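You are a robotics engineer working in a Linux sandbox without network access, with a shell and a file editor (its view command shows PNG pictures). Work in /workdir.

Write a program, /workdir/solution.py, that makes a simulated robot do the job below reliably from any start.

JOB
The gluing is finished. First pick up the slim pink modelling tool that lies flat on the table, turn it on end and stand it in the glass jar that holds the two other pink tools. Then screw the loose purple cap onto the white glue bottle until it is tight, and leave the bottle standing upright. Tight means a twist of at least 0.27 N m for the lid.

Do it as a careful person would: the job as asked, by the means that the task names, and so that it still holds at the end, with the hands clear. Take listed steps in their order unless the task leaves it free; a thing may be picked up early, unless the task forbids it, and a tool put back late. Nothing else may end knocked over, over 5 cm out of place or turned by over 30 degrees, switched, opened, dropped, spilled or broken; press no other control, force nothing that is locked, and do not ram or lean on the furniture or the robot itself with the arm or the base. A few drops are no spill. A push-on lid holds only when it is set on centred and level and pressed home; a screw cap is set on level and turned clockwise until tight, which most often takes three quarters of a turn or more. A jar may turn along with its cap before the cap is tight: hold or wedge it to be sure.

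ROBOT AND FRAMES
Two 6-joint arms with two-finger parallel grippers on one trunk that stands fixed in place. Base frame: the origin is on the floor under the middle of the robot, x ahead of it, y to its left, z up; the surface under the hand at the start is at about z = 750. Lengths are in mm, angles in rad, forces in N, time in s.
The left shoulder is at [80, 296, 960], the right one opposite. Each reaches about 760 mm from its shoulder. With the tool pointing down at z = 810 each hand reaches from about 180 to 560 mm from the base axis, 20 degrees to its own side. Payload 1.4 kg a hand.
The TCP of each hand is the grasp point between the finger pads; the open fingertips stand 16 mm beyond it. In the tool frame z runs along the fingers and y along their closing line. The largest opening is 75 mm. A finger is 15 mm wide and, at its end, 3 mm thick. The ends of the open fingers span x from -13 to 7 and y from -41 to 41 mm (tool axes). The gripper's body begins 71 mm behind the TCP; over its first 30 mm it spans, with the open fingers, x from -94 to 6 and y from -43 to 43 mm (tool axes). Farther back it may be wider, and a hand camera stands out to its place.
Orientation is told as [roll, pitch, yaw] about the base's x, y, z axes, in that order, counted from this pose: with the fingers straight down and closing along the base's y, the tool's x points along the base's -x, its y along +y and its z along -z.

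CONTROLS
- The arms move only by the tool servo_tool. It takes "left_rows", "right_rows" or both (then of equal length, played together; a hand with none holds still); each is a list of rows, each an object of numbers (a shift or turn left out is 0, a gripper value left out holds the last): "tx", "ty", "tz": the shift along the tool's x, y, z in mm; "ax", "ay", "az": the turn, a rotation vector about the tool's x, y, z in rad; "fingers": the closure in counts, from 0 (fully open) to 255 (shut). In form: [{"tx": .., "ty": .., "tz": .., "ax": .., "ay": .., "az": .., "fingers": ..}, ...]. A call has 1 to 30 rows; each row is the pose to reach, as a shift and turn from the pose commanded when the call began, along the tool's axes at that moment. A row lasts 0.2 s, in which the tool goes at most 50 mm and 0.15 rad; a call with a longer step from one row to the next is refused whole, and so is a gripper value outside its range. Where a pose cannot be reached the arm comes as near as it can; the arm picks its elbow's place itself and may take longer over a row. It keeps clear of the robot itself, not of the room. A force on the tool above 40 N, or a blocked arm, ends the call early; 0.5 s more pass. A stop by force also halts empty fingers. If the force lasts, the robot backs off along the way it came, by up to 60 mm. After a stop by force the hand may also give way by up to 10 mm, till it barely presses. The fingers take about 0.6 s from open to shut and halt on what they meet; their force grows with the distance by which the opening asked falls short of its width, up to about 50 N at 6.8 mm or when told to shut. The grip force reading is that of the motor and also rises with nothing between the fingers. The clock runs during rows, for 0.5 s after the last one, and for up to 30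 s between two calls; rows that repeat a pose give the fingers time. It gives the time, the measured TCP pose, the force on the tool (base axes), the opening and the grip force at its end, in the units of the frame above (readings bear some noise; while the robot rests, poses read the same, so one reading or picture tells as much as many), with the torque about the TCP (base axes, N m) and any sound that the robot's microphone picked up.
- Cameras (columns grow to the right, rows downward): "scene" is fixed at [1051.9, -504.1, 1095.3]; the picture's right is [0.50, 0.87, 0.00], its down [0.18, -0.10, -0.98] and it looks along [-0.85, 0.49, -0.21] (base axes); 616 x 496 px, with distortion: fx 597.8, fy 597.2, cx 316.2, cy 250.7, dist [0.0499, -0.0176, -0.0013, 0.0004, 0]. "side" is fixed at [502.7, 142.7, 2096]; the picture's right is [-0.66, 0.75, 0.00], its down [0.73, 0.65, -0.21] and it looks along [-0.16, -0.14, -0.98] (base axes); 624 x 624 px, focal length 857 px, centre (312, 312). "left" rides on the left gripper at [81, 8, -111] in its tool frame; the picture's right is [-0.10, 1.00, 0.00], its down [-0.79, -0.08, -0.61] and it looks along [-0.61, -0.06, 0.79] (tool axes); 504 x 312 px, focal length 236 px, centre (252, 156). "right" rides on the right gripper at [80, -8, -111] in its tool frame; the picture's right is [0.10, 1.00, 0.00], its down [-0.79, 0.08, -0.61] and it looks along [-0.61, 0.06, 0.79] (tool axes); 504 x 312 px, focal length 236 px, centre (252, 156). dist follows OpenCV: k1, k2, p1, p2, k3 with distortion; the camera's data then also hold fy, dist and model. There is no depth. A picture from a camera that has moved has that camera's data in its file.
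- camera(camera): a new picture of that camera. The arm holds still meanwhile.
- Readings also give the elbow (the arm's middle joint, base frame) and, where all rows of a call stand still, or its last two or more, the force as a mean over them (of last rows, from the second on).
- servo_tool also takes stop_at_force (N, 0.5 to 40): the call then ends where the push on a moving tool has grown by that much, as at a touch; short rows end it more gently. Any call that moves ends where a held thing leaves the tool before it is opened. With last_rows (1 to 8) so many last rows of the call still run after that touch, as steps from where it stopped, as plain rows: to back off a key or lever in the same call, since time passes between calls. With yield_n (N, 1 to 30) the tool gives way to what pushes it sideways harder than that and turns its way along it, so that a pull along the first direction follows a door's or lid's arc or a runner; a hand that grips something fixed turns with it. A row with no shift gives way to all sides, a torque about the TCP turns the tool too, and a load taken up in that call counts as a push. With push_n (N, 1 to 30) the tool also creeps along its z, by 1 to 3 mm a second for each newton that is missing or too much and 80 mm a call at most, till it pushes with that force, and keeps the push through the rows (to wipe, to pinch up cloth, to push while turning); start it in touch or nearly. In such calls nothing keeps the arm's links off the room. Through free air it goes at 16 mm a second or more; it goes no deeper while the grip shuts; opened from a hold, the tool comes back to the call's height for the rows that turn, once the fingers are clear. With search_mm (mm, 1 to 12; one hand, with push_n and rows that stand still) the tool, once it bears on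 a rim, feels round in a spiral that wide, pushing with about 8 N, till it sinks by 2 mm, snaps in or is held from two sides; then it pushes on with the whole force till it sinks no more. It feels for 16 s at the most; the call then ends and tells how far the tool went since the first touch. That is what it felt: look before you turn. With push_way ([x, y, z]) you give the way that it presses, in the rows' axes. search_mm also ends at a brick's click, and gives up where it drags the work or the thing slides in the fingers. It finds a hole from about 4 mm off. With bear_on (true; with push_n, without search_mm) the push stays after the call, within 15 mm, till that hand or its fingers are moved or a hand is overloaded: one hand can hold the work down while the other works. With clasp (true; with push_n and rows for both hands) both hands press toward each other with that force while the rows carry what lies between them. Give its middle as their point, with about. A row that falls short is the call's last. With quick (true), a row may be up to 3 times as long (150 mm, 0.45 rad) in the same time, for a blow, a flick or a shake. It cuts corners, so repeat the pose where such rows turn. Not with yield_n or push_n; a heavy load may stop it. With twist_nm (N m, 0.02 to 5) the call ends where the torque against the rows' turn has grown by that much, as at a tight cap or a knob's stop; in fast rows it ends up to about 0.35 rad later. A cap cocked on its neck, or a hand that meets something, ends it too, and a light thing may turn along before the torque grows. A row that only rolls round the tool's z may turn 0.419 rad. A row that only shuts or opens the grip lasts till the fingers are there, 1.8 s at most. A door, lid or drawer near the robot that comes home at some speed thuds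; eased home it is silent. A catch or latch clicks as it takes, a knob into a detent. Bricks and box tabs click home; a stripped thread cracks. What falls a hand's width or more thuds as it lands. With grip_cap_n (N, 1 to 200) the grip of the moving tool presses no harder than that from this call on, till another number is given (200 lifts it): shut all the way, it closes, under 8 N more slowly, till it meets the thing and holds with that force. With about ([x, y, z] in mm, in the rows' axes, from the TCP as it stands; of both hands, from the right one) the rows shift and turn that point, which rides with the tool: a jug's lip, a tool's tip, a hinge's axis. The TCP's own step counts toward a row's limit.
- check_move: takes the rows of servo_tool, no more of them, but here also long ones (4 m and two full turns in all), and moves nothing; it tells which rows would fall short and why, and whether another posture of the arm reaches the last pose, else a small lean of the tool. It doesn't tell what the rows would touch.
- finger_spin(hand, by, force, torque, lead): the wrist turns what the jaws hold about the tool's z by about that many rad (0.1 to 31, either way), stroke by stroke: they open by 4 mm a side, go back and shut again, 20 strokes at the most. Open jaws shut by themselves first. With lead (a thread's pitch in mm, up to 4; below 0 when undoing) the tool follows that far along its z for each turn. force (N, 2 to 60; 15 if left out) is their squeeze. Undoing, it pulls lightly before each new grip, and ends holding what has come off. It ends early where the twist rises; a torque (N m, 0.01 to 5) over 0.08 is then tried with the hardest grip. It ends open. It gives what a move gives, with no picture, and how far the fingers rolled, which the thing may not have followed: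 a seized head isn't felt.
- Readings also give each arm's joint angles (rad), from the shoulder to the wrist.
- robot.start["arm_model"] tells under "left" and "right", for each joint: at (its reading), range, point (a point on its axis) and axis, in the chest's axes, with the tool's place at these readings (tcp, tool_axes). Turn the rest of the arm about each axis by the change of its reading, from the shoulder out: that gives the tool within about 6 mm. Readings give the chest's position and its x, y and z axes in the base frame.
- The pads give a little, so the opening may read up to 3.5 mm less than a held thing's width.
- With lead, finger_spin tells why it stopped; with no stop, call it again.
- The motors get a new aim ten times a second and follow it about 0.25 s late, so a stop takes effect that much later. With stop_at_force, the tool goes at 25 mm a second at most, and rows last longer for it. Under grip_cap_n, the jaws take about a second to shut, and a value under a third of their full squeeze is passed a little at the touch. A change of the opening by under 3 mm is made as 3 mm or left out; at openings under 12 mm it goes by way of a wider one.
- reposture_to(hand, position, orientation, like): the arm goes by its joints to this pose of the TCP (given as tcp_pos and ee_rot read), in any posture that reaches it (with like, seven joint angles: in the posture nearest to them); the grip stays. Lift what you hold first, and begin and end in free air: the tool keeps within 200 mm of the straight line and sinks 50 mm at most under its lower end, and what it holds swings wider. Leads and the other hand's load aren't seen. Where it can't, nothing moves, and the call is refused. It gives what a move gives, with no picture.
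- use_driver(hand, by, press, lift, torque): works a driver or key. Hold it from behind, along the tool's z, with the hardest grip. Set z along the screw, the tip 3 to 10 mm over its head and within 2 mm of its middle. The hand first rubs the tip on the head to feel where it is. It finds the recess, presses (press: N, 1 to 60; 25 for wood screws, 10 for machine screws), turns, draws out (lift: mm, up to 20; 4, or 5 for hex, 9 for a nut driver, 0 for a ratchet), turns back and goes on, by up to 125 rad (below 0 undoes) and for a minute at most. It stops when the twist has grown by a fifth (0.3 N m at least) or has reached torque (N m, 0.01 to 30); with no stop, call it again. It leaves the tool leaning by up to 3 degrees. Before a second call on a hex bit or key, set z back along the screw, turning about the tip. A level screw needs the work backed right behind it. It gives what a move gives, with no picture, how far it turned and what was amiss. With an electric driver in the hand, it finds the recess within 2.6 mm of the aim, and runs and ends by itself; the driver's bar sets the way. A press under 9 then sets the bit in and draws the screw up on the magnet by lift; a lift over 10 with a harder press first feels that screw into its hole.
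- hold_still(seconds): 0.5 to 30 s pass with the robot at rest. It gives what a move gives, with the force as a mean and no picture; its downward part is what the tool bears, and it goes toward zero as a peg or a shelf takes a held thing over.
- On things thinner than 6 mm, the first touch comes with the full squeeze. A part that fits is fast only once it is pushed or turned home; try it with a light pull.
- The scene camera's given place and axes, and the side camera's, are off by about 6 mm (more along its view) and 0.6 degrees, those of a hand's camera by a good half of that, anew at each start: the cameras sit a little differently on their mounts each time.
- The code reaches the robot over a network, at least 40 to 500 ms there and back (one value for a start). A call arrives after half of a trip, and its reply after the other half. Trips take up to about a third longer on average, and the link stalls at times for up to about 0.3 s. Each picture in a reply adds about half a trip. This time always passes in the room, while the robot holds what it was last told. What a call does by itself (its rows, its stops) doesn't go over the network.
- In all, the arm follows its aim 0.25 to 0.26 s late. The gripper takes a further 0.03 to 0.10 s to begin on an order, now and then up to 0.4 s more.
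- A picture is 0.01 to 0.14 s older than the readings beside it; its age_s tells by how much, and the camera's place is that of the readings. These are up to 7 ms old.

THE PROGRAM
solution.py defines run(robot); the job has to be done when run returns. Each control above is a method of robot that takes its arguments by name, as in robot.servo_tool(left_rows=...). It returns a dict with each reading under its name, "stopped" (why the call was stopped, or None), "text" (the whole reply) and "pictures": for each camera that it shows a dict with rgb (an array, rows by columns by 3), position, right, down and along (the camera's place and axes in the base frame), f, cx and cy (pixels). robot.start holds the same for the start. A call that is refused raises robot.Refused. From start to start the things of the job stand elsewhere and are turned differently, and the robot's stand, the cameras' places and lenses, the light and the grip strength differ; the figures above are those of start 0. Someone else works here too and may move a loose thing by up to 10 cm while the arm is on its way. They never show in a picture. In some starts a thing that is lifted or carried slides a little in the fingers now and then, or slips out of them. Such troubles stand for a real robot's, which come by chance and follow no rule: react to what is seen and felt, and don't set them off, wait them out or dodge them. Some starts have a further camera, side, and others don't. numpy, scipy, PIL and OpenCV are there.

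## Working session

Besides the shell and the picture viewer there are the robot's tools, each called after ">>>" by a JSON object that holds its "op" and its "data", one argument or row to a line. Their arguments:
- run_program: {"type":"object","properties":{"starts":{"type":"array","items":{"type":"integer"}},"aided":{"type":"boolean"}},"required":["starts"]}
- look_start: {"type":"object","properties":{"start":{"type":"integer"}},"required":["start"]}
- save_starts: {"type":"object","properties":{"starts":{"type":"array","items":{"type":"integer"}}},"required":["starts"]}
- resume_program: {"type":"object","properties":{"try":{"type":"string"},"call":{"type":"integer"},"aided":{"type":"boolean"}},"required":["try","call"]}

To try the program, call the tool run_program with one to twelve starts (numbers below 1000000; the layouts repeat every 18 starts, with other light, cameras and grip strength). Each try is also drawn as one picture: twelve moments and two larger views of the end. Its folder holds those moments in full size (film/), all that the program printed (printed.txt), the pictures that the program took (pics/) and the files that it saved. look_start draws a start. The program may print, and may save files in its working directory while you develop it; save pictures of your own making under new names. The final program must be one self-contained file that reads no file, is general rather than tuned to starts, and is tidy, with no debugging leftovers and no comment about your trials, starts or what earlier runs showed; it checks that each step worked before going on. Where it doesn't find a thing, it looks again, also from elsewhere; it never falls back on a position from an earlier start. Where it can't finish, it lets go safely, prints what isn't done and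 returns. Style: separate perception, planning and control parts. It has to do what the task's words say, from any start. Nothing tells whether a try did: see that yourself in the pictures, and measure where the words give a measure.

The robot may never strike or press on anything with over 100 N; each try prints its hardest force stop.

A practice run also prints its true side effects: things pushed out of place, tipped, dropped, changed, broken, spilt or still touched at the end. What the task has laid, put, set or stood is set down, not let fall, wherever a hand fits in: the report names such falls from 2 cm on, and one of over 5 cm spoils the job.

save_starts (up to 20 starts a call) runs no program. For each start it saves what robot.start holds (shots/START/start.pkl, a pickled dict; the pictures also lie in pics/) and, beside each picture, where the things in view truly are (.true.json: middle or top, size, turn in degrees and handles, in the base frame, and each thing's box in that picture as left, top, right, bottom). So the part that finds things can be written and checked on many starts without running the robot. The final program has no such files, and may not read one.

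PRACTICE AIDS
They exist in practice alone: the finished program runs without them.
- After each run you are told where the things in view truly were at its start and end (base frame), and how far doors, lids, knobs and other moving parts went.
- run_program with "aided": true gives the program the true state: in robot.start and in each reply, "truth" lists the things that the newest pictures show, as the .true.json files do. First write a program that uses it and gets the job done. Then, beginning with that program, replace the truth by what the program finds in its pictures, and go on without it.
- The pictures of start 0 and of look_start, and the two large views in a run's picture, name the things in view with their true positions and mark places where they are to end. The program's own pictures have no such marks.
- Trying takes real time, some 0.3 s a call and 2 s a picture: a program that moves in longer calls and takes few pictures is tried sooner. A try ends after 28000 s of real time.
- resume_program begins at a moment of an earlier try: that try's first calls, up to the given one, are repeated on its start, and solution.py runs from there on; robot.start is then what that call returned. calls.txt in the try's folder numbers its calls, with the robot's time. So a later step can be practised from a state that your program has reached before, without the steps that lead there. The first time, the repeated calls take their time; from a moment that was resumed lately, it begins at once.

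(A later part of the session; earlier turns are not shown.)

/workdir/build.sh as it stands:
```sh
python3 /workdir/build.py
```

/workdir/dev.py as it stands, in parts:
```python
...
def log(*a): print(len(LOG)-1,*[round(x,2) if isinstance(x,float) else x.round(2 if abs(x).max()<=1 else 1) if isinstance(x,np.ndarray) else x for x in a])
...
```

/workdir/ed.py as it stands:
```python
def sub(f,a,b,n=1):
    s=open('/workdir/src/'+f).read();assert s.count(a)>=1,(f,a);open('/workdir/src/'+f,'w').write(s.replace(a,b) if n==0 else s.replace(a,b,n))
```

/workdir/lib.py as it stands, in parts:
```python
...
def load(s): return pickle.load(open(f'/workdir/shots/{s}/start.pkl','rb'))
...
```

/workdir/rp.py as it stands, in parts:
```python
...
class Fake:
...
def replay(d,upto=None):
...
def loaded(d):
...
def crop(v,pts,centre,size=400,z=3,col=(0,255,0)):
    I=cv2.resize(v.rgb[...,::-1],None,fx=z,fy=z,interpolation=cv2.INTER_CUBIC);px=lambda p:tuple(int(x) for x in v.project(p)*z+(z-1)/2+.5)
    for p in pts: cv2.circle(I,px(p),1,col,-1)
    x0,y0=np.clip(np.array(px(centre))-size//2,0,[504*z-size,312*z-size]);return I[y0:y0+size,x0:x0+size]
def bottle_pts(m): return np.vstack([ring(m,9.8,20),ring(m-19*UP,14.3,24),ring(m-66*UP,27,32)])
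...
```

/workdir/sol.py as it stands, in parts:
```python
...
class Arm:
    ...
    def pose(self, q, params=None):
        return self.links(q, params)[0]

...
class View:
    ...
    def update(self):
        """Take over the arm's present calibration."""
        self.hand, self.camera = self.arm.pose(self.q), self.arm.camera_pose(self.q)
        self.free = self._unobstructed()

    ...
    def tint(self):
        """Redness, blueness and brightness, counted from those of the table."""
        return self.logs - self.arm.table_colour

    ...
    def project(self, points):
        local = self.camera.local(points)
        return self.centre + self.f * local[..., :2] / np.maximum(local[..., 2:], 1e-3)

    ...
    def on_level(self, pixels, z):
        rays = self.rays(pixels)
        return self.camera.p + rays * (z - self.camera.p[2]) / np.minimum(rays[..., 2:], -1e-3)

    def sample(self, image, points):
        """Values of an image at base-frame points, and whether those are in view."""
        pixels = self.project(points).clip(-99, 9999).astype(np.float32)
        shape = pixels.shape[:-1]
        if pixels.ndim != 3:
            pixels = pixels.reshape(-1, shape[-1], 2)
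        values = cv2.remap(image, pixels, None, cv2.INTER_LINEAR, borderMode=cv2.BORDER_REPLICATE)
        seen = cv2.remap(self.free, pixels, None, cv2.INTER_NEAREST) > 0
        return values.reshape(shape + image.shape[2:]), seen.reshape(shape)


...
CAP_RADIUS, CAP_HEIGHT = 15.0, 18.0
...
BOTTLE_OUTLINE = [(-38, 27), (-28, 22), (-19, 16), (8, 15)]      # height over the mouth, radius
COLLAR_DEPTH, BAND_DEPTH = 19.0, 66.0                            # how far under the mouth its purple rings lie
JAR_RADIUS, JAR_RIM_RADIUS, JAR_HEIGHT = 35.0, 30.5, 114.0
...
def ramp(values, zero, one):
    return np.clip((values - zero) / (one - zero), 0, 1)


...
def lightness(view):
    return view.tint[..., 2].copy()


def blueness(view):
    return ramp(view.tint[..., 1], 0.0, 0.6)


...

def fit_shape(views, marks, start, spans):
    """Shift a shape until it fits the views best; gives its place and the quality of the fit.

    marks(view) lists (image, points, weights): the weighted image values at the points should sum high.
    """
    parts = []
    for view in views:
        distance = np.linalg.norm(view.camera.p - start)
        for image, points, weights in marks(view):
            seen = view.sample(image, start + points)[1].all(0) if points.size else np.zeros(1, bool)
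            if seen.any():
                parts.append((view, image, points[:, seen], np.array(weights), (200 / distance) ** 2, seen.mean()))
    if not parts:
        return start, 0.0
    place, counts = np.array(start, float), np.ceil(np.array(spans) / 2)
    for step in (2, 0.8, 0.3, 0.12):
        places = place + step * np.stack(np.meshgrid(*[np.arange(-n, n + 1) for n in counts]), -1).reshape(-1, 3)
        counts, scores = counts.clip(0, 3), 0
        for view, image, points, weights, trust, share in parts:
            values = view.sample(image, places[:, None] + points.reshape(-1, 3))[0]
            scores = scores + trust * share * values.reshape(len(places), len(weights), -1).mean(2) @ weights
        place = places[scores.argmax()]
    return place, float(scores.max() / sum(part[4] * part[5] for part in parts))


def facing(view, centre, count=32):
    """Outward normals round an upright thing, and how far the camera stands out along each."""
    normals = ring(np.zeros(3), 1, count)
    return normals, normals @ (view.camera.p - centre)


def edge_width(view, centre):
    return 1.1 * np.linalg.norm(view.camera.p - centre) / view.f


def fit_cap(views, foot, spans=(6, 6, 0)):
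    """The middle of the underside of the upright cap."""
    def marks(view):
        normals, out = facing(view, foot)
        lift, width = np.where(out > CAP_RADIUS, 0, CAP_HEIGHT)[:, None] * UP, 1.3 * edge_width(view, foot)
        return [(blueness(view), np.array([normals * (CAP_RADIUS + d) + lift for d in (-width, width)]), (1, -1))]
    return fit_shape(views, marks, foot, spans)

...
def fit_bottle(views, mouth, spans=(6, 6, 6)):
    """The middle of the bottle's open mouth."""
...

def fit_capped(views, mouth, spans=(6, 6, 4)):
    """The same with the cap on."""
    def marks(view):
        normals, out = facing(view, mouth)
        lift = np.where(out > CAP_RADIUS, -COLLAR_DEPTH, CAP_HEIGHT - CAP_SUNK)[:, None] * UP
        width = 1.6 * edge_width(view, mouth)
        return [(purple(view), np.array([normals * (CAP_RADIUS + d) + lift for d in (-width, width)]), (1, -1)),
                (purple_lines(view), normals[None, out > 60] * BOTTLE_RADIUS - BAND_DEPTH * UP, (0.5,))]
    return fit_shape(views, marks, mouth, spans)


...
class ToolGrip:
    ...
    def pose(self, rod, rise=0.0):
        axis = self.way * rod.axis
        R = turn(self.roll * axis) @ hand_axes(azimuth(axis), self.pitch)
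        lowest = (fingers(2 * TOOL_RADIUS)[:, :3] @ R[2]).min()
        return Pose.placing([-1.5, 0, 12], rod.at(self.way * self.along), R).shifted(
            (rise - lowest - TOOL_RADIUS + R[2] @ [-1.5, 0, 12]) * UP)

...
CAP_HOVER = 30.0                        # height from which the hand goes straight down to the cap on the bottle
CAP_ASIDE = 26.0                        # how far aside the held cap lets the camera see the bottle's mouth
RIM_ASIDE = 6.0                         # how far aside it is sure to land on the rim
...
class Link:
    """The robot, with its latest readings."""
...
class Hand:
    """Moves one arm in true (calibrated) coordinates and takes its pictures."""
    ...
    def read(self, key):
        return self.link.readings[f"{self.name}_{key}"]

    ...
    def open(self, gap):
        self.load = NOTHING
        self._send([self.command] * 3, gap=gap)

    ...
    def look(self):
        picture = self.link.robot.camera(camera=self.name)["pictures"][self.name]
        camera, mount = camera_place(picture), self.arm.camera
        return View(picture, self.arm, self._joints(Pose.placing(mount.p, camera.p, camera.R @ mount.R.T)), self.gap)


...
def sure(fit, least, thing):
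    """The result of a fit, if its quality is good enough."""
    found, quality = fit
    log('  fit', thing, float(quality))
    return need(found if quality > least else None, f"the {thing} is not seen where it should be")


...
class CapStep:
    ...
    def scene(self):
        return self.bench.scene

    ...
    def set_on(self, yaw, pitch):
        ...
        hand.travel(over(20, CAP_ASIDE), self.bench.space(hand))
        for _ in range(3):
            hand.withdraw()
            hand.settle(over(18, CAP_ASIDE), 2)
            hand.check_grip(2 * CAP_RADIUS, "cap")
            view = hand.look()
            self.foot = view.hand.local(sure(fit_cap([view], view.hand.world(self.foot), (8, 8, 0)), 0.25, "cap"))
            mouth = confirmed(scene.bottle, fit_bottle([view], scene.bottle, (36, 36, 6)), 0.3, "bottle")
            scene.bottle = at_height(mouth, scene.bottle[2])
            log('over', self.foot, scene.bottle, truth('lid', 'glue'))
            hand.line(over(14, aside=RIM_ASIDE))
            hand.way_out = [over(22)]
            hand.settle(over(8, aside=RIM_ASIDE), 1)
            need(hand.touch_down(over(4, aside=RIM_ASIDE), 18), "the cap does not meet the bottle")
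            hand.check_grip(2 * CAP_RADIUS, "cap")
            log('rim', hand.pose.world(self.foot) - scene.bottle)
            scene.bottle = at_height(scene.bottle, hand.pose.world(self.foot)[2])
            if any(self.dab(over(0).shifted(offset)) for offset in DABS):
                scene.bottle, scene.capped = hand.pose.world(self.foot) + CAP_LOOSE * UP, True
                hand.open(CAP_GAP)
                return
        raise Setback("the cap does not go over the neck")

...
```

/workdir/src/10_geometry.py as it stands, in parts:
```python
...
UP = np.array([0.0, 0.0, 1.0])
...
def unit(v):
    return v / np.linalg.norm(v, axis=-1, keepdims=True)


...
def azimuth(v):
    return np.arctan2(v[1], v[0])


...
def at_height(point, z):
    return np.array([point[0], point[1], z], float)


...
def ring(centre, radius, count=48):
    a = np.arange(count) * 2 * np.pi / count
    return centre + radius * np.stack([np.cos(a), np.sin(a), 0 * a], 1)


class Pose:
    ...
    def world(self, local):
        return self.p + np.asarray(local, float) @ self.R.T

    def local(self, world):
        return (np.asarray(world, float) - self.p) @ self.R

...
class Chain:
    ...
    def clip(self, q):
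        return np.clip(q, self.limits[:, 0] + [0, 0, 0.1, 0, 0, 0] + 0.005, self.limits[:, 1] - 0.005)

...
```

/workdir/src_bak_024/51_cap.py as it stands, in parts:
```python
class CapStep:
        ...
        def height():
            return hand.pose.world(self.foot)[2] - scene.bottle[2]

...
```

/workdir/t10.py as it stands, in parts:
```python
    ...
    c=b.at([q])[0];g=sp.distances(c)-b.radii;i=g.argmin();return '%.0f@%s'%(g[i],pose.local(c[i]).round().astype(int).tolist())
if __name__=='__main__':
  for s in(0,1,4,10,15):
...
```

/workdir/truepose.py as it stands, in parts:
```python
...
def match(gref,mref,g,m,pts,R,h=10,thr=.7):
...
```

```bash
cd /workdir && cat > t26.py <<'EOF'
from rp import *
import glob,re,os
rows=[]
for d in sorted(sum([glob.glob('runs/%s_start*'%a) for a in sys.argv[1:]],[])):
    T=open(d+'/full.txt').read().split('\n');Lg=pickle.load(open(d+'/log.pkl','rb'));C=pickle.load(open(d+'/cal.pkl','rb'))
    f=Fake(Lg[0][2]);link=Link(f);h=Hand(link,'left');h.arm.params=C['left']
    for i,l in enumerate(T):
        if ' over ' not in l: continue
        n=int(l.split()[0]);foot,mouth=[np.array(x.split(),float) for x in re.findall(r'\[([-0-9. ]+)\]',l)[:2]]
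        link.readings.update(Lg[n-1][2]);r=Lg[n][2];f.camera=lambda camera:r;v=h.look()
        cap=[t for t in r['truth'] if t['name']=='lid' and t['size'][2]==18];bot=[t for t in r['truth'] if t['name']=='glue bottle']
        if not cap or not bot: continue
        true=np.array(cap[0]['centre'])-bot[0]['centre'];bel=v.hand.world(foot)-mouth
        dabs=[]
        for m in T[i+2:]:
            if ' dab ' not in m: break
            dabs.append(np.array(re.findall(r'\[([-0-9. ]+)\]',m)[1].split(),float))
        back=unit(at_height(-v.hand.R[:,0],0));side=np.cross(UP,back);e=bel-true
        ok=dabs and dabs[-1][2]<-5
        print(d[5:],n,'err',e[:2].round(1),'back,side',np.array([e@back,e@side]).round(1),'yaw %d'%np.degrees(azimuth(back)),'tilt',cap[0]['tilt'],len(dabs),dabs[-1][:2] if ok else 'FAIL','mz %.1f'%(bel[2]-(true[2]-9-76.5)))
print(cap,bot)
EOF
OMP_NUM_THREADS=1 python3 t26.py 026 027 029
```

```text
026_start11 204 err [1.2 0. ] back,side [-0.   1.2] yaw -89 tilt 0 18 [0.1 1. ] mz -0.9
026_start12 285 err [ 1.9 -0.2] back,side [-0.7 -1.7] yaw 104 tilt 1 1 [ 0.9 -2. ] mz -1.6
026_start13 204 err [ 0.4 -1. ] back,side [1.  0.2] yaw -79 tilt 1 17 [ 1.7 -1.9] mz -1.6
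026_start14 200 err [ 1.8 -0.1] back,side [-0.7 -1.7] yaw 110 tilt 1 6 [ 1.1 -1.6] mz -3.1
026_start16 209 err [-0.6  0.3] back,side [-0.1 -0.7] yaw -105 tilt 0 5 [-0.6 -0.9] mz -1.1
026_start17 202 err [ 0.7 -0. ] back,side [-0.2 -0.6] yaw 105 tilt 1 2 [ 0.9 -2.6] mz -1.3
026_start8 197 err [1.3 0.4] back,side [-0.2 -1.4] yaw 115 tilt 1 2 [0.4 0. ] mz -3.3
026_start9 208 err [ 1.4 -0.1] back,side [-0.7 -1.3] yaw 114 tilt 1 12 [-0.8 -0.8] mz -1.1
027_start21 289 err [ 1.2 -1.2] back,side [-1.5 -0.9] yaw 105 tilt 5 2 [ 3.6 -2.1] mz -0.8
027_start22 286 err [1.5 0.6] back,side [-0.7  1.5] yaw -94 tilt 1 34 FAIL mz -2.1
027_start22 332 err [2.  2.3] back,side [-2.4  1.8] yaw -94 tilt 2 21 [2.3 4.2] mz 1.8
027_start23 204 err [ 1.5 -1.7] back,side [-2.  -1.1] yaw 104 tilt 1 4 [ 1.1 -2.1] mz 2.7
027_start25 200 err [ 1.4 -0.9] back,side [0.9 1.4] yaw -90 tilt 0 29 [-2.1 -2.1] mz -1.7
027_start26 201 err [ 1.  -1.6] back,side [-1.8 -0.2] yaw 115 tilt 1 1 [ 0.3 -0.4] mz -2.0
027_start28 213 err [ 1.7 -0. ] back,side [-0.6 -1.6] yaw 110 tilt 2 7 [ 1.2 -3.4] mz -2.4
027_start33 203 err [1. 0.] back,side [-0.1 -1. ] yaw 100 tilt 2 3 [ 1.9 -0.6] mz -3.4
027_start8 200 err [1.3 0.5] back,side [-0.1 -1.4] yaw 115 tilt 1 2 [ 0.8 -0.2] mz -2.2
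029_start100 205 err [2.2 0.1] back,side [-0.6 -2.1] yaw 109 tilt 2 7 [ 0.1 -1.9] mz -3.0
029_start101 196 err [ 0.8 -0.7] back,side [0.7 0.8] yaw -89 tilt 0 28 [-0.5 -2.6] mz -1.4
029_start102 198 err [ 1.4 -1.9] back,side [-2.2 -0.9] yaw 105 tilt 2 3 [ 0.2 -1.4] mz -1.8
029_start103 369 err [ 1.3 -0.3] back,side [0.5 1.2] yaw -79 tilt 1 6 [ 1.5 -0.6] mz -1.6
029_start104 201 err [2.  0.4] back,side [-0.3 -2. ] yaw 110 tilt 2 10 [1.4 0.1] mz -4.4
029_start105 294 err [-0.9 -4.4] back,side [-4.5 -0.6] yaw 70 tilt 1 34 FAIL mz -1.1
029_start105 336 err [-1.2 -3. ] back,side [-3.3  0.1] yaw 70 tilt 1 34 FAIL mz -0.0
029_start105 379 err [-0.4 -3.8] back,side [-3.7 -0.9] yaw 70 tilt 1 34 FAIL mz -0.2Traceback (most recent call last):
  File "/workdir/t26.py", line 9, in <module>
    n=int(l.split()[0]);foot,mouth=[np.array(x.split(),float) for x in re.findall(r'\[([-0-9. ]+)\]',l)[:2]]
ValueError: invalid literal for int() with base 10: 'Setback:'
```

```bash
cd /workdir && cat > t27.py <<'EOF'
from rp import *
import re
ims=[]
for a in sys.argv[1:]:
    d,n=a.split(':');d='runs/'+d;n=int(n)
    l=[l for l in open(d+'/full.txt') if l.startswith('%d over '%n)][0];foot,mouth=[np.array(x.split(),float) for x in re.findall(r'\[([-0-9. ]+)\]',l)[:2]]
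    H,V,Lg=replay(d,n+1);C=pickle.load(open(d+'/cal.pkl','rb'))
    for k in H: H[k].arm.params=C[k]
    v=V[-1];v.update();f=v.hand.world(foot)
    ims.append(crop(v,np.vstack([bottle_pts(mouth),ring(f,15,24),ring(f+18*UP,15,24)]),(f+mouth)/2,520,5))
cv2.imwrite('v/a.png',np.vstack([np.hstack(ims[:3]),np.hstack(ims[3:])]) if len(ims)==6 else np.hstack(ims))
EOF
OMP_NUM_THREADS=1 python3 t27.py 029_start105:294 029_start105:517 029_start107:199 027_start22:286 029_start101:196 027_start26:201
```

```text
(no output)
```

View /workdir/v/a.png

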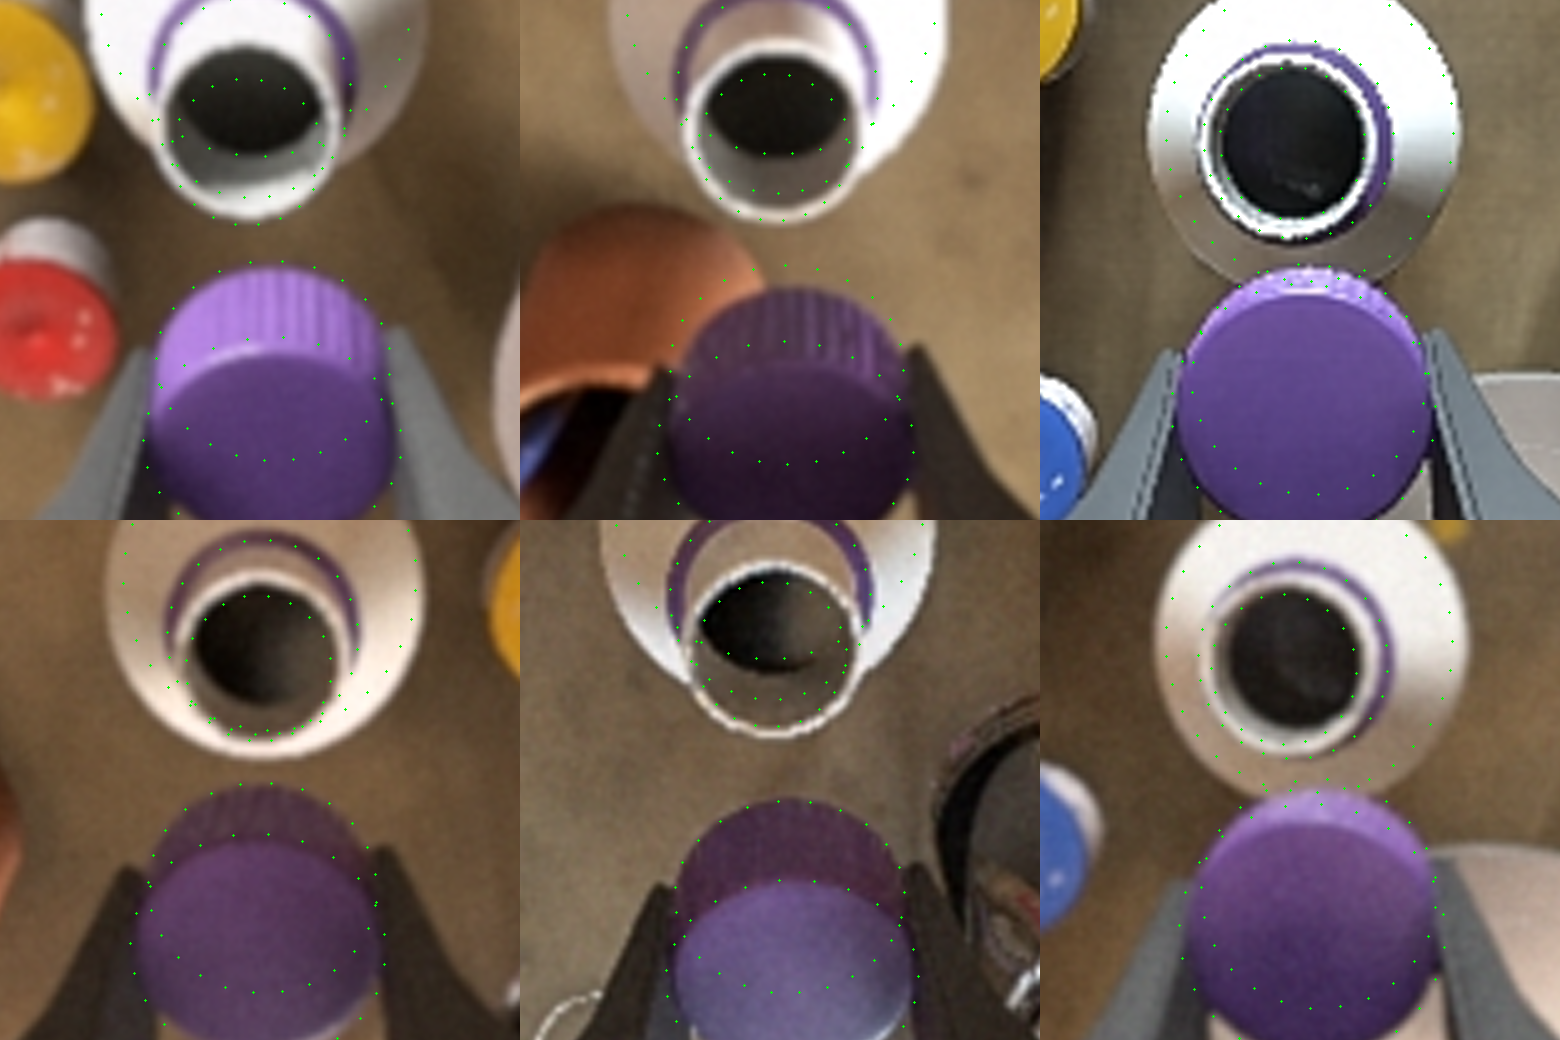

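```bash
cd /workdir && cat > t28.py <<'EOF'
# dataset of 'over' looks
from rp import *
import glob,re,os
out=[]
for d in sorted(sum([glob.glob('runs/%s_start*'%a) for a in sys.argv[1:]],[])):
    if not os.path.exists(d+'/full.txt'): continue
    T=open(d+'/full.txt').read().split('\n');L=[i for i,l in enumerate(T) if re.match(r'\d+ over ',l)]
    if not L: continue
    H,V,Lg,tr=loaded(d)
    for i in L:
        l=T[i];n=int(l.split()[0]);foot,mouth=[np.array(x.split(),float) for x in re.findall(r'\[([-0-9. ]+)\]',l)[:2]]
        v=[v for v in V if v.n==n][0];r=Lg[n][2]
        cap=[t for t in r['truth'] if t['name']=='lid' and t['size'][2]==18];bot=[t for t in r['truth'] if t['name']=='glue bottle']
        if not cap or not bot: continue
        true=np.array(cap[0]['centre'])-9*UP-bot[0]['centre']-76.5*UP
        rim=[m for m in T[i+1:i+2] if ' rim ' in m];dz=float(re.findall(r'\[([-0-9. ]+)\]',rim[0])[0].split()[2]) if rim else 0
        del v.pic;out.append((d[5:]+':%d'%n,v,foot,mouth,true,dz))
pickle.dump(out,open('over.pkl','wb'));print(len(out),cap,bot)
EOF
OMP_NUM_THREADS=1 python3 t28.py 024 025 026 027 029
cat > t29.py <<'EOF'
from rp import *
D=pickle.load(open('over.pkl','rb'));ims=[]
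for nm,v,foot,mouth,true,dz in D[::2][:24]:
    ims.append(crop(v,[],mouth-5*UP,260,4))
cv2.imwrite('v/a.png',np.vstack([np.hstack(ims[i:i+6]) for i in range(0,len(ims)//6*6,6)]))
EOF
python3 t29.py
```

```text
43 [{'name': 'lid', 'centre': [481.0, 198.0, 931.0], 'size': [30.0, 30.0, 18.0], 'yaw': -52.0, 'tilt': 2, 'foot_top_z': [921.0, 940.0]}] [{'name': 'glue bottle', 'centre': [492.0, 168.0, 826.0], 'size': [54.0, 54.0, 153.0], 'yaw': 6.0, 'tilt': 0, 'foot_top_z': [750.0, 903.0]}]
```

View /workdir/v/a.png

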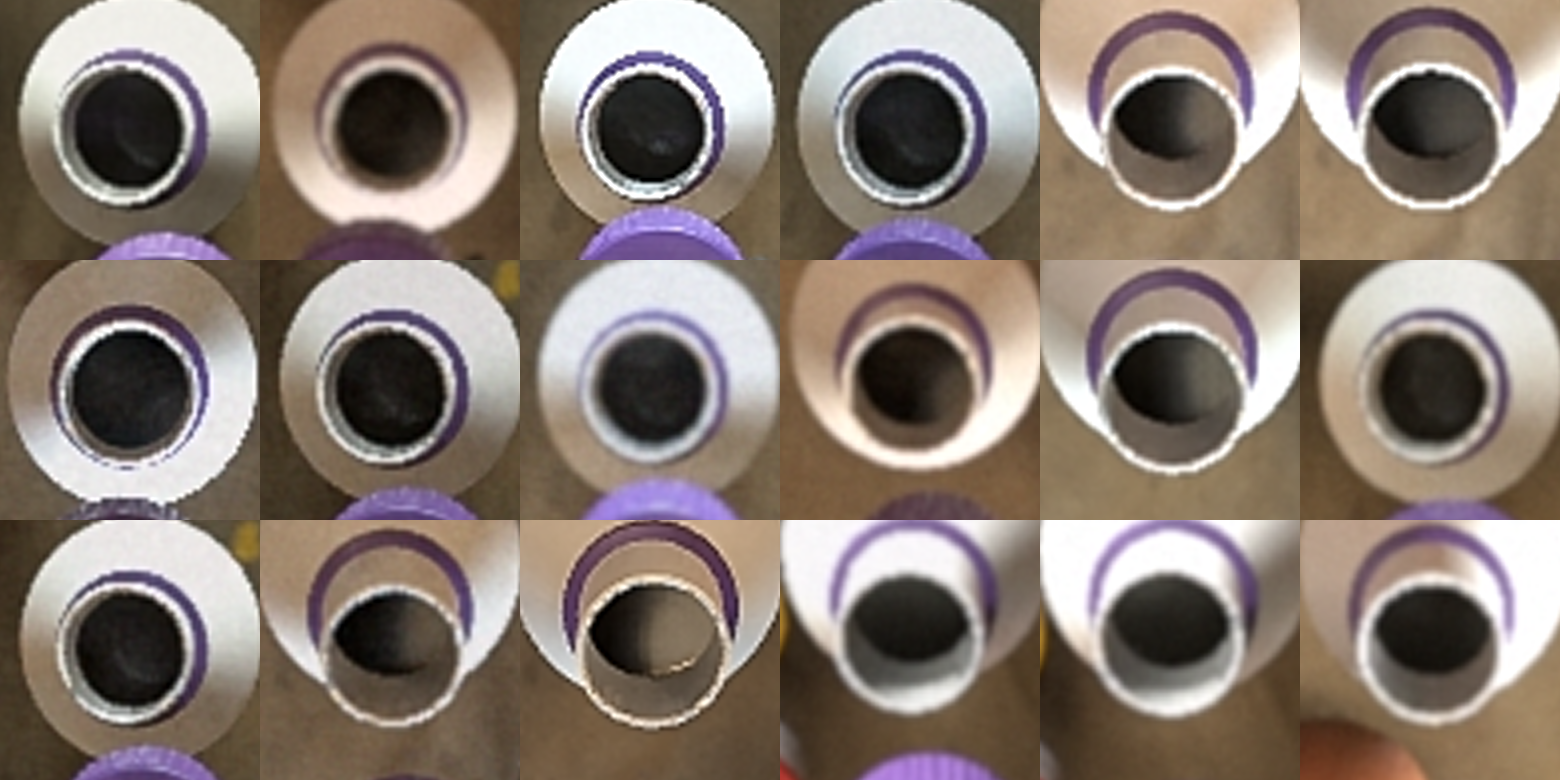

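```bash
cd /workdir && cat > t30.py <<'EOF'
from rp import *
D=pickle.load(open('over.pkl','rb'))
def fit2(view,marks,start,spans):
    parts=[]
    for image,points,weights in marks:
        seen=view.sample(image,start+points)[1].all(0)
        if seen.any(): parts.append((image,points[:,seen],np.array(weights),seen.mean()))
    place,counts=np.array(start,float),np.ceil(np.array(spans)/1)
    for step in (1,.3,.1):
        places=place+step*np.stack(np.meshgrid(*[np.arange(-n,n+1) for n in counts]),-1).reshape(-1,3)
        counts,scores=counts.clip(0,3),0
        for image,points,weights,share in parts:
            values=view.sample(image,places[:,None]+points.reshape(-1,3))[0].reshape(len(places),len(weights),-1)
            scores=scores+share*np.tanh(weights@values).mean(1)
        place=places[scores.argmax()]
    return place,scores.max()
def rim(v,m,ri=10.5,ro=12,k=4,w=.6,sp=(5,5,0),lin=False):
    n=ring(np.zeros(3),1,48);L=v.rgb.astype(np.float32).mean(2)/128 if lin else lightness(v)
    return fit2(v,[(L,np.array([n*(ri+d) for d in(-w,w)]),(-k,k)),(L,np.array([n*(ro+d) for d in(-w,w)]),(k,-k))],m,sp)
def magenta(v):
    r,b,_=cv2.split(v.tint);return r+b
def cap(v,f,k=2,w=.8,r=15,img=magenta,far=False):
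    n,out=facing(v,f,48);lift=np.where(out>CAP_RADIUS,0,CAP_HEIGHT)[:,None]*UP
    P=np.array([n*(r+d)+lift for d in(-w,w)])
    if far: P=P[:,out>-far]
    return fit2(v,[(img(v),P,(k,-k))],f,(6,6,0))
def report(name,fm,fc,show=False):
    E=[];Q=[]
    for nm,v,foot,mouth,true,dz in D:
        m,q=fm(v,mouth+dz*UP);f,q2=fc(v,v.hand.world(foot));e=f-m-true
        back=unit(at_height(-v.hand.R[:,0],0));side=np.cross(UP,back);E.append([e[0],e[1],e@back,e@side,e[2]]);Q.append((q,q2))
        if show: print(nm,np.array(E[-1]),np.array(Q[-1]),v.hand.local(f),int(np.degrees(azimuth(back))))
    E=np.array(E);print(name,'mean',E.mean(0),'sd',E.std(0),'max',np.hypot(E[:,0],E[:,1]).max().round(1),'minQ',np.min(Q,0))
if __name__=='__main__':
    same=lambda v,p:(p,1)
    report('old',same,same)
    for ri,ro in((9.8,11.3),(10.2,11.7),(10.5,12),(10.8,12.3),(11.2,12.7)):
        print(ri,ro,np.mean([rim(v,m+dz*UP,ri,ro)[1] for _,v,_,m,_,dz in D]))
    for r in (14.2,14.6,15,15.4): print(r,np.mean([cap(v,v.hand.world(f),r=r)[1] for _,v,f,m,_,dz in D]))
    report('rim',rim,same);report('cap',same,cap);report('both',rim,cap)
EOF
OMP_NUM_THREADS=1 python3 t30.py
```

```text
old mean [ 1.15 -0.28 -0.76 -0.39 -0.17] sd [0.91 1.31 1.32 1.21 1.08] max 4.5 minQ [1 1]
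9.8 11.3 1.0150310015967385
10.2 11.7 1.47092382399144
10.5 12 1.66189865373652
10.8 12.3 1.6224909521223265
11.2 12.7 1.1113294364361719
14.2 0.35687797942462757
14.6 0.36126944457343135
15 0.3418582381028076
15.4 0.2992873602395227
rim mean [ 0.74 -0.23 -0.46 -0.28 -0.17] sd [0.66 0.77 0.8  0.83 1.08] max 2.8 minQ [1.08 1.  ]
cap mean [ 1.2  -0.34 -0.92 -0.41 -0.17] sd [1.09 1.37 1.49 1.18 1.08] max 4.9 minQ [1.   0.18]
both mean [ 0.79 -0.29 -0.62 -0.3  -0.17] sd [0.74 0.74 0.82 0.81 1.08] max 2.7 minQ [1.08 0.18]
```

```bash
cd /workdir && cat > t31.py <<'EOF'
from t30 import *
R=lambda v,m:rim(v,m,10.6,12.1)
report('both',R,lambda v,f:cap(v,f,r=14.6),True)
EOF
OMP_NUM_THREADS=1 python3 t31.py
```

```text
024_start10:215 [ 1.41  0.36 -0.15 -1.45  1.83] [1.74 0.41] [-4.33 -0.21 19.6 ] 110
024_start15:389 [ 0.51  0.1   0.01 -0.52 -2.11] [1.85 0.39] [-5.14  0.01 19.42] 100
024_start22:202 [ 0.15  0.32 -0.34  0.12  3.58] [1.25 0.25] [-4.39 -0.86 18.63] -95
025_start19:279 [-0.   -0.59 -0.51 -0.29 -0.31] [1.22 0.33] [-7.01 -0.42 20.99] 59
025_start2:197 [ 0.99 -0.53 -0.83 -0.76  0.01] [1.91 0.43] [-3.87 -0.59 23.31] 109
025_start3:201 [ 1.51 -1.03 -1.39 -1.18 -0.31] [1.86 0.43] [-3.41 -0.27 22.43] 105
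025_start6:202 [ 0.89  0.06 -0.32 -0.83 -0.75] [1.95 0.41] [-4.32 -0.15 21.85] 114
025_start7:197 [ 0.6   0.99 -1.03  0.51  0.97] [1.44 0.35] [-1.77 -0.24 19.98] -95
026_start11:204 [ 0.88  0.15 -0.14  0.88 -0.17] [1.75 0.29] [ 0.9 -0.  17.2] -89
026_start12:285 [ 1.35 -0.49 -0.82 -1.18 -0.09] [1.65 0.42] [-4.12 -0.   20.99] 104
026_start13:204 [-0.28 -0.67  0.61 -0.39 -0.6 ] [1.79 0.22] [-5.31 -0.47 18.  ] -79
026_start14:200 [ 1.41 -0.09 -0.57 -1.29 -0.89] [1.86 0.44] [-4.02 -0.24 22.04] 110
026_start16:209 [-0.52  0.41 -0.26 -0.61 -0.37] [1.68 0.28] [-4.21 -0.69 18.45] -105
026_start17:202 [ 0.45 -0.5  -0.61 -0.3   0.52] [1.88 0.44] [-4.52 -0.25 21.27] 105
026_start8:197 [ 1.03 -0.22 -0.64 -0.83 -0.21] [1.94 0.42] [-4.77 -0.61 20.41] 115
026_start9:208 [ 0.84 -0.83 -1.11 -0.42 -0.25] [1.8  0.39] [-1.74  0.03 24.09] 114
027_start21:289 [ 1.12 -1.61 -1.85 -0.65 -1.05] [1.58 0.42] [-1.89 -0.   24.22] 105
027_start22:286 [ 0.74 -0.1   0.04  0.74 -3.53] [1.42 0.29] [-2.62 -0.21 20.11] -94
027_start22:332 [ 1.44  1.95 -2.07  1.27 -0.82] [1.44 0.24] [-0.29  0.73 20.54] -94
027_start23:204 [ 1.33 -1.76 -2.05 -0.84  0.42] [1.67 0.37] [-1.99  0.17 24.07] 104
027_start25:200 [ 1.07  0.25 -0.26  1.07  0.41] [1.65 0.29] [-2.6 -0.2 19.5] -90
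027_start26:201 [ 1.5  -0.76 -1.32 -1.04  0.32] [1.61 0.41] [-2.93 -0.34 22.16] 115
027_start28:213 [ 1.78 -0.54 -1.12 -1.48  0.06] [1.6  0.37] [-2.34 -0.48 20.93] 110
027_start33:203 [-0.09 -0.35 -0.33  0.15 -0.52] [1.69 0.39] [-5.    0.49 22.57] 100
027_start8:200 [ 0.69 -0.64 -0.87 -0.36  0.17] [1.87 0.41] [-4.63 -0.31 22.36] 115
029_start100:205 [ 1.25 -0.17 -0.58 -1.12  0.16] [1.85 0.37] [-2.51  0.11 20.07] 109
029_start101:196 [ 0.56 -0.48  0.48  0.56 -0.2 ] [1.74 0.22] [-0.7 -0.1 19.1] -89
029_start102:198 [ 1.22 -1.27 -1.54 -0.84  0.65] [1.75 0.43] [-4.93 -0.12 20.4 ] 105
029_start103:369 [ 1.46 -0.26  0.52  1.39 -0.22] [1.73 0.27] [-3.2   0.52 18.6 ] -79
029_start104:201 [ 1.56  0.11 -0.43 -1.51 -0.24] [1.8  0.45] [-4.81 -0.87 22.53] 110
029_start105:294 [-0.03 -1.65 -1.56 -0.53 -0.29] [1.42 0.42] [ 1.81  0.21 16.9 ] 70
029_start105:336 [-0.41 -0.53 -0.64  0.2  -0.51] [1.44 0.41] [ 1.87  0.08 16.9 ] 70
029_start105:379 [ 0.02 -1.38 -1.29 -0.49  0.39] [1.43 0.41] [ 1.87  0.06 16.9 ] 70
029_start105:517 [ 0.73  1.34 -1.37 -0.68 -0.74] [1.67 0.28] [ 0.62 -0.42 18.21] -144
029_start105:564 [ 0.91  0.74 -1.17 -0.08  0.18] [1.65 0.25] [ 0.91 -0.31 18.19] -145
029_start105:613 [ 1.15  0.94 -1.48 -0.11 -0.56] [1.68 0.25] [ 1.31 -0.49 18.18] -144
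029_start106:296 [ 0.5  -0.39 -0.54 -0.34 -2.86] [1.6  0.41] [-4.99 -0.13 22.88] 110
029_start107:199 [ 0.63 -0.72 -0.86 -0.42  0.43] [1.9  0.38] [-3.43 -0.02 19.4 ] 104
029_start107:243 [-0.35  0.25  0.33  0.27  0.46] [1.88 0.35] [-2.96  0.01 19.56] 105
029_start108:201 [ 0.39  1.18 -1.18  0.38  0.55] [1.41 0.34] [ 0.4  -0.   20.15] -90
029_start109:198 [-1.12  0.17 -0.41  1.06 -0.98] [1.04 0.36] [-4.45  0.8  21.67] 59
029_start112:197 [ 1.22 -0.69 -1.07 -0.91  0.22] [1.96 0.43] [-3.77 -0.1  20.58] 110
029_start113:298 [ 1.15 -0.85 -1.12 -0.89  0.18] [1.77 0.42] [-6.13  0.38 25.7 ] 104
both mean [ 0.74 -0.23 -0.74 -0.32 -0.17] sd [0.66 0.79 0.65 0.76 1.08] max 2.4 minQ [1.04 0.22]
```

```bash
cd /workdir && cp sol.py sol_old.py && python3 - <<'EOF'
from ed import sub
sub('22_things.py','''def fit_shape(views, marks, start, spans):
    """Shift a shape until it fits the views best; gives its place and the quality of the fit.

    marks(view) lists (image, points, weights): the weighted image values at the points should sum high.
    """''','''def fit_shape(views, marks, start, spans, grain=2.0):
    """Shift a shape until it fits the views best; gives its place and the quality of the fit.

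    marks(view) lists (image, rows of points, weights of the rows): the weighted sums should be high all along.
    """''')
sub('22_things.py','''np.ceil(np.array(spans) / 2)
    for step in (2, 0.8, 0.3, 0.12):''','''np.ceil(np.array(spans) / grain)
    for step in grain * np.array([1, 0.4, 0.15, 0.06]):''')
sub('22_things.py','''            scores = scores + trust * share * values.reshape(len(places), len(weights), -1).mean(2) @ weights
''','''            scores = scores + trust * share * np.tanh(weights @ values.reshape(len(places), len(weights), -1)).mean(1)
''')
sub('22_things.py','''def blueness(view):
    return ramp(view.tint[..., 1], 0.0, 0.6)
''','''def magenta(view):
    return view.tint[..., :2].sum(2).clip(0, 1.3)
''')
sub('22_things.py','''        lift, width = np.where(out > CAP_RADIUS, 0, CAP_HEIGHT)[:, None] * UP, 1.3 * edge_width(view, foot)
        return [(blueness(view), np.array([normals * (CAP_RADIUS + d) + lift for d in (-width, width)]), (1, -1))]
''','''        lift, width = np.where(out > CAP_RADIUS, 0, CAP_HEIGHT)[:, None] * UP, 1.3 * edge_width(view, foot)
        return [(magenta(view), np.array([normals * (CAP_RADIUS + d) + lift for d in (-width, width)]), (2, -2))]
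''')
sub('22_things.py','''def fit_capped(views''','''def fit_lip(view, mouth):
    """The same more finely, at a known height, from the thin bright lip round the mouth."""
    def marks(view):
        return [(lightness(view), np.array([ring(0 * UP, radius + d) for d in (-0.6, 0.6)]), (-4 * rise, 4 * rise))
                for radius, rise in zip(LIP_RADII, (1, -1))]
    return fit_shape([view], marks, mouth, (5, 5, 0), grain=1.0)


def fit_capped(views''')
sub('22_things.py','''COLLAR_DEPTH, BAND_DEPTH''','''LIP_RADII = 10.6, 12.1                                           # inside and outside of its mouth
COLLAR_DEPTH, BAND_DEPTH''')
sub('20_views.py','''    def sample(self''','''    def slide(self, point, z):
        """Move a point along its line of sight to a height."""
        return self.on_level(self.project(point), z)

    def sample(self''')
sub('51_cap.py','''            scene.bottle = at_height(mouth, scene.bottle[2])
            log('over\'''','''            scene.bottle = sure(fit_lip(view, view.slide(mouth, scene.bottle[2])), 0.25, "bottle's mouth")
            log('over\'''')
sub('51_cap.py','''            scene.bottle = at_height(scene.bottle, hand.pose.world(self.foot)[2])
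''','''            scene.bottle = view.slide(scene.bottle, hand.pose.world(self.foot)[2])
''')
EOF
sh build.sh; cat > t31.py <<'EOF'
from t30 import *
def M(v,m):
    a=fit_bottle([v],m+[5,-4,0],(36,36,6));Q.append(a[1]);return fit_lip(v,v.slide(a[0],m[2]))
Q=[]
report('new',M,lambda v,f:fit_cap([v],f+[1.3,1,0],(8,8,0)));print(min(Q))
# absent: fit at wrong places
print('absent bottle',np.sort([fit_bottle([v],m+[0,0,0]+70*v.hand.R[:,1]*[1,1,0],(36,36,6))[1] for _,v,f,m,_,_ in D[::3]]).round(2))
print('absent lip',np.sort([fit_lip(v,m+70*v.hand.R[:,1]*[1,1,0])[1] for _,v,f,m,_,_ in D[::3]]).round(2))
EOF
OMP_NUM_THREADS=1 python3 t31.py
```

```text
new mean [ 0.75 -0.36 -0.52 -0.33 -0.17] sd [0.72 0.77 0.77 0.91 1.08] max 2.4 minQ [0.52 0.39]
0.3443603125955411
absent bottle [0.05 0.08 0.08 0.1  0.17 0.17 0.18 0.19 0.22 0.23 0.26 0.26 0.27 0.27 0.29]
absent lip [0.04 0.05 0.06 0.06 0.08 0.12 0.12 0.12 0.15 0.19 0.21 0.22 0.24 0.25 0.33]
```

```bash
cd /workdir && cat > t32.py <<'EOF'
from rp import *
import glob,re,os
out=[]
for d in sorted(sum([glob.glob('runs/%s_start*'%a) for a in sys.argv[1:]],[])):
    T=open(d+'/full.txt').read().split('\n');H,V,Lg,tr=loaded(d);V={v.n:v for v in V};bottle=None
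    for l in T:
        m=re.match(r'(\d+) (cap|capped|band|errors) ',l)
        if not m: continue
        n=int(m[1]);p=np.array(re.findall(r'\[([-0-9. ]+)\]',l)[0].split(),float);v=V.get(n)
        if v is None: continue
        t={x['name']:np.array(x['centre']) for x in v.truth if x['name']=='glue bottle' or x['name']=='lid' and x['size'][2]==18}
        if m[2] in('cap','capped'): del v.pic;out.append((m[2],d[5:]+':%d'%n,v,p,t))
pickle.dump(out,open('looks.pkl','wb'));print(len(out))
EOF
OMP_NUM_THREADS=1 python3 t32.py 027 029; ls -la looks.pkl
cat > t33.py <<'EOF'
from rp import *
D=pickle.load(open('looks.pkl','rb'))
for kind,fit,sp in(('cap',fit_cap,(24,24,0)),('capped',fit_capped,(14,14,0))):
    R=[];A=[]
    for k,nm,v,p,t in D:
        if k!=kind: continue
        a,q=fit([v],p+[3,-2,0],sp);R.append([q,*(a-p)[:2]]);A.append(fit([v],p+70*v.hand.R[:,1]*[1,1,0],sp)[1])
        if np.hypot(*R[-1][1:])>1.8: print(nm,np.array(R[-1]))
    R=np.array(R);print(kind,len(R),'q',np.percentile(R[:,0],[0,5,25,50]),'shift',R[:,1:].mean(0),R[:,1:].std(0),'absent',np.percentile(A,[50,90,100]))
EOF
OMP_NUM_THREADS=1 python3 t33.py
```

```text
182
-rw-r--r-- 1 agent agent 458535093 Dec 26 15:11 looks.pkl
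cap 42 q [0.6  0.62 0.72 0.77] shift [-0.05  0.23] [0.1  0.19] absent [0.1  0.12 0.12]
capped 140 q [0.26 0.32 0.38 0.48] shift [-0.02 -0.  ] [0.19 0.15] absent [0.02 0.06 0.14]
```

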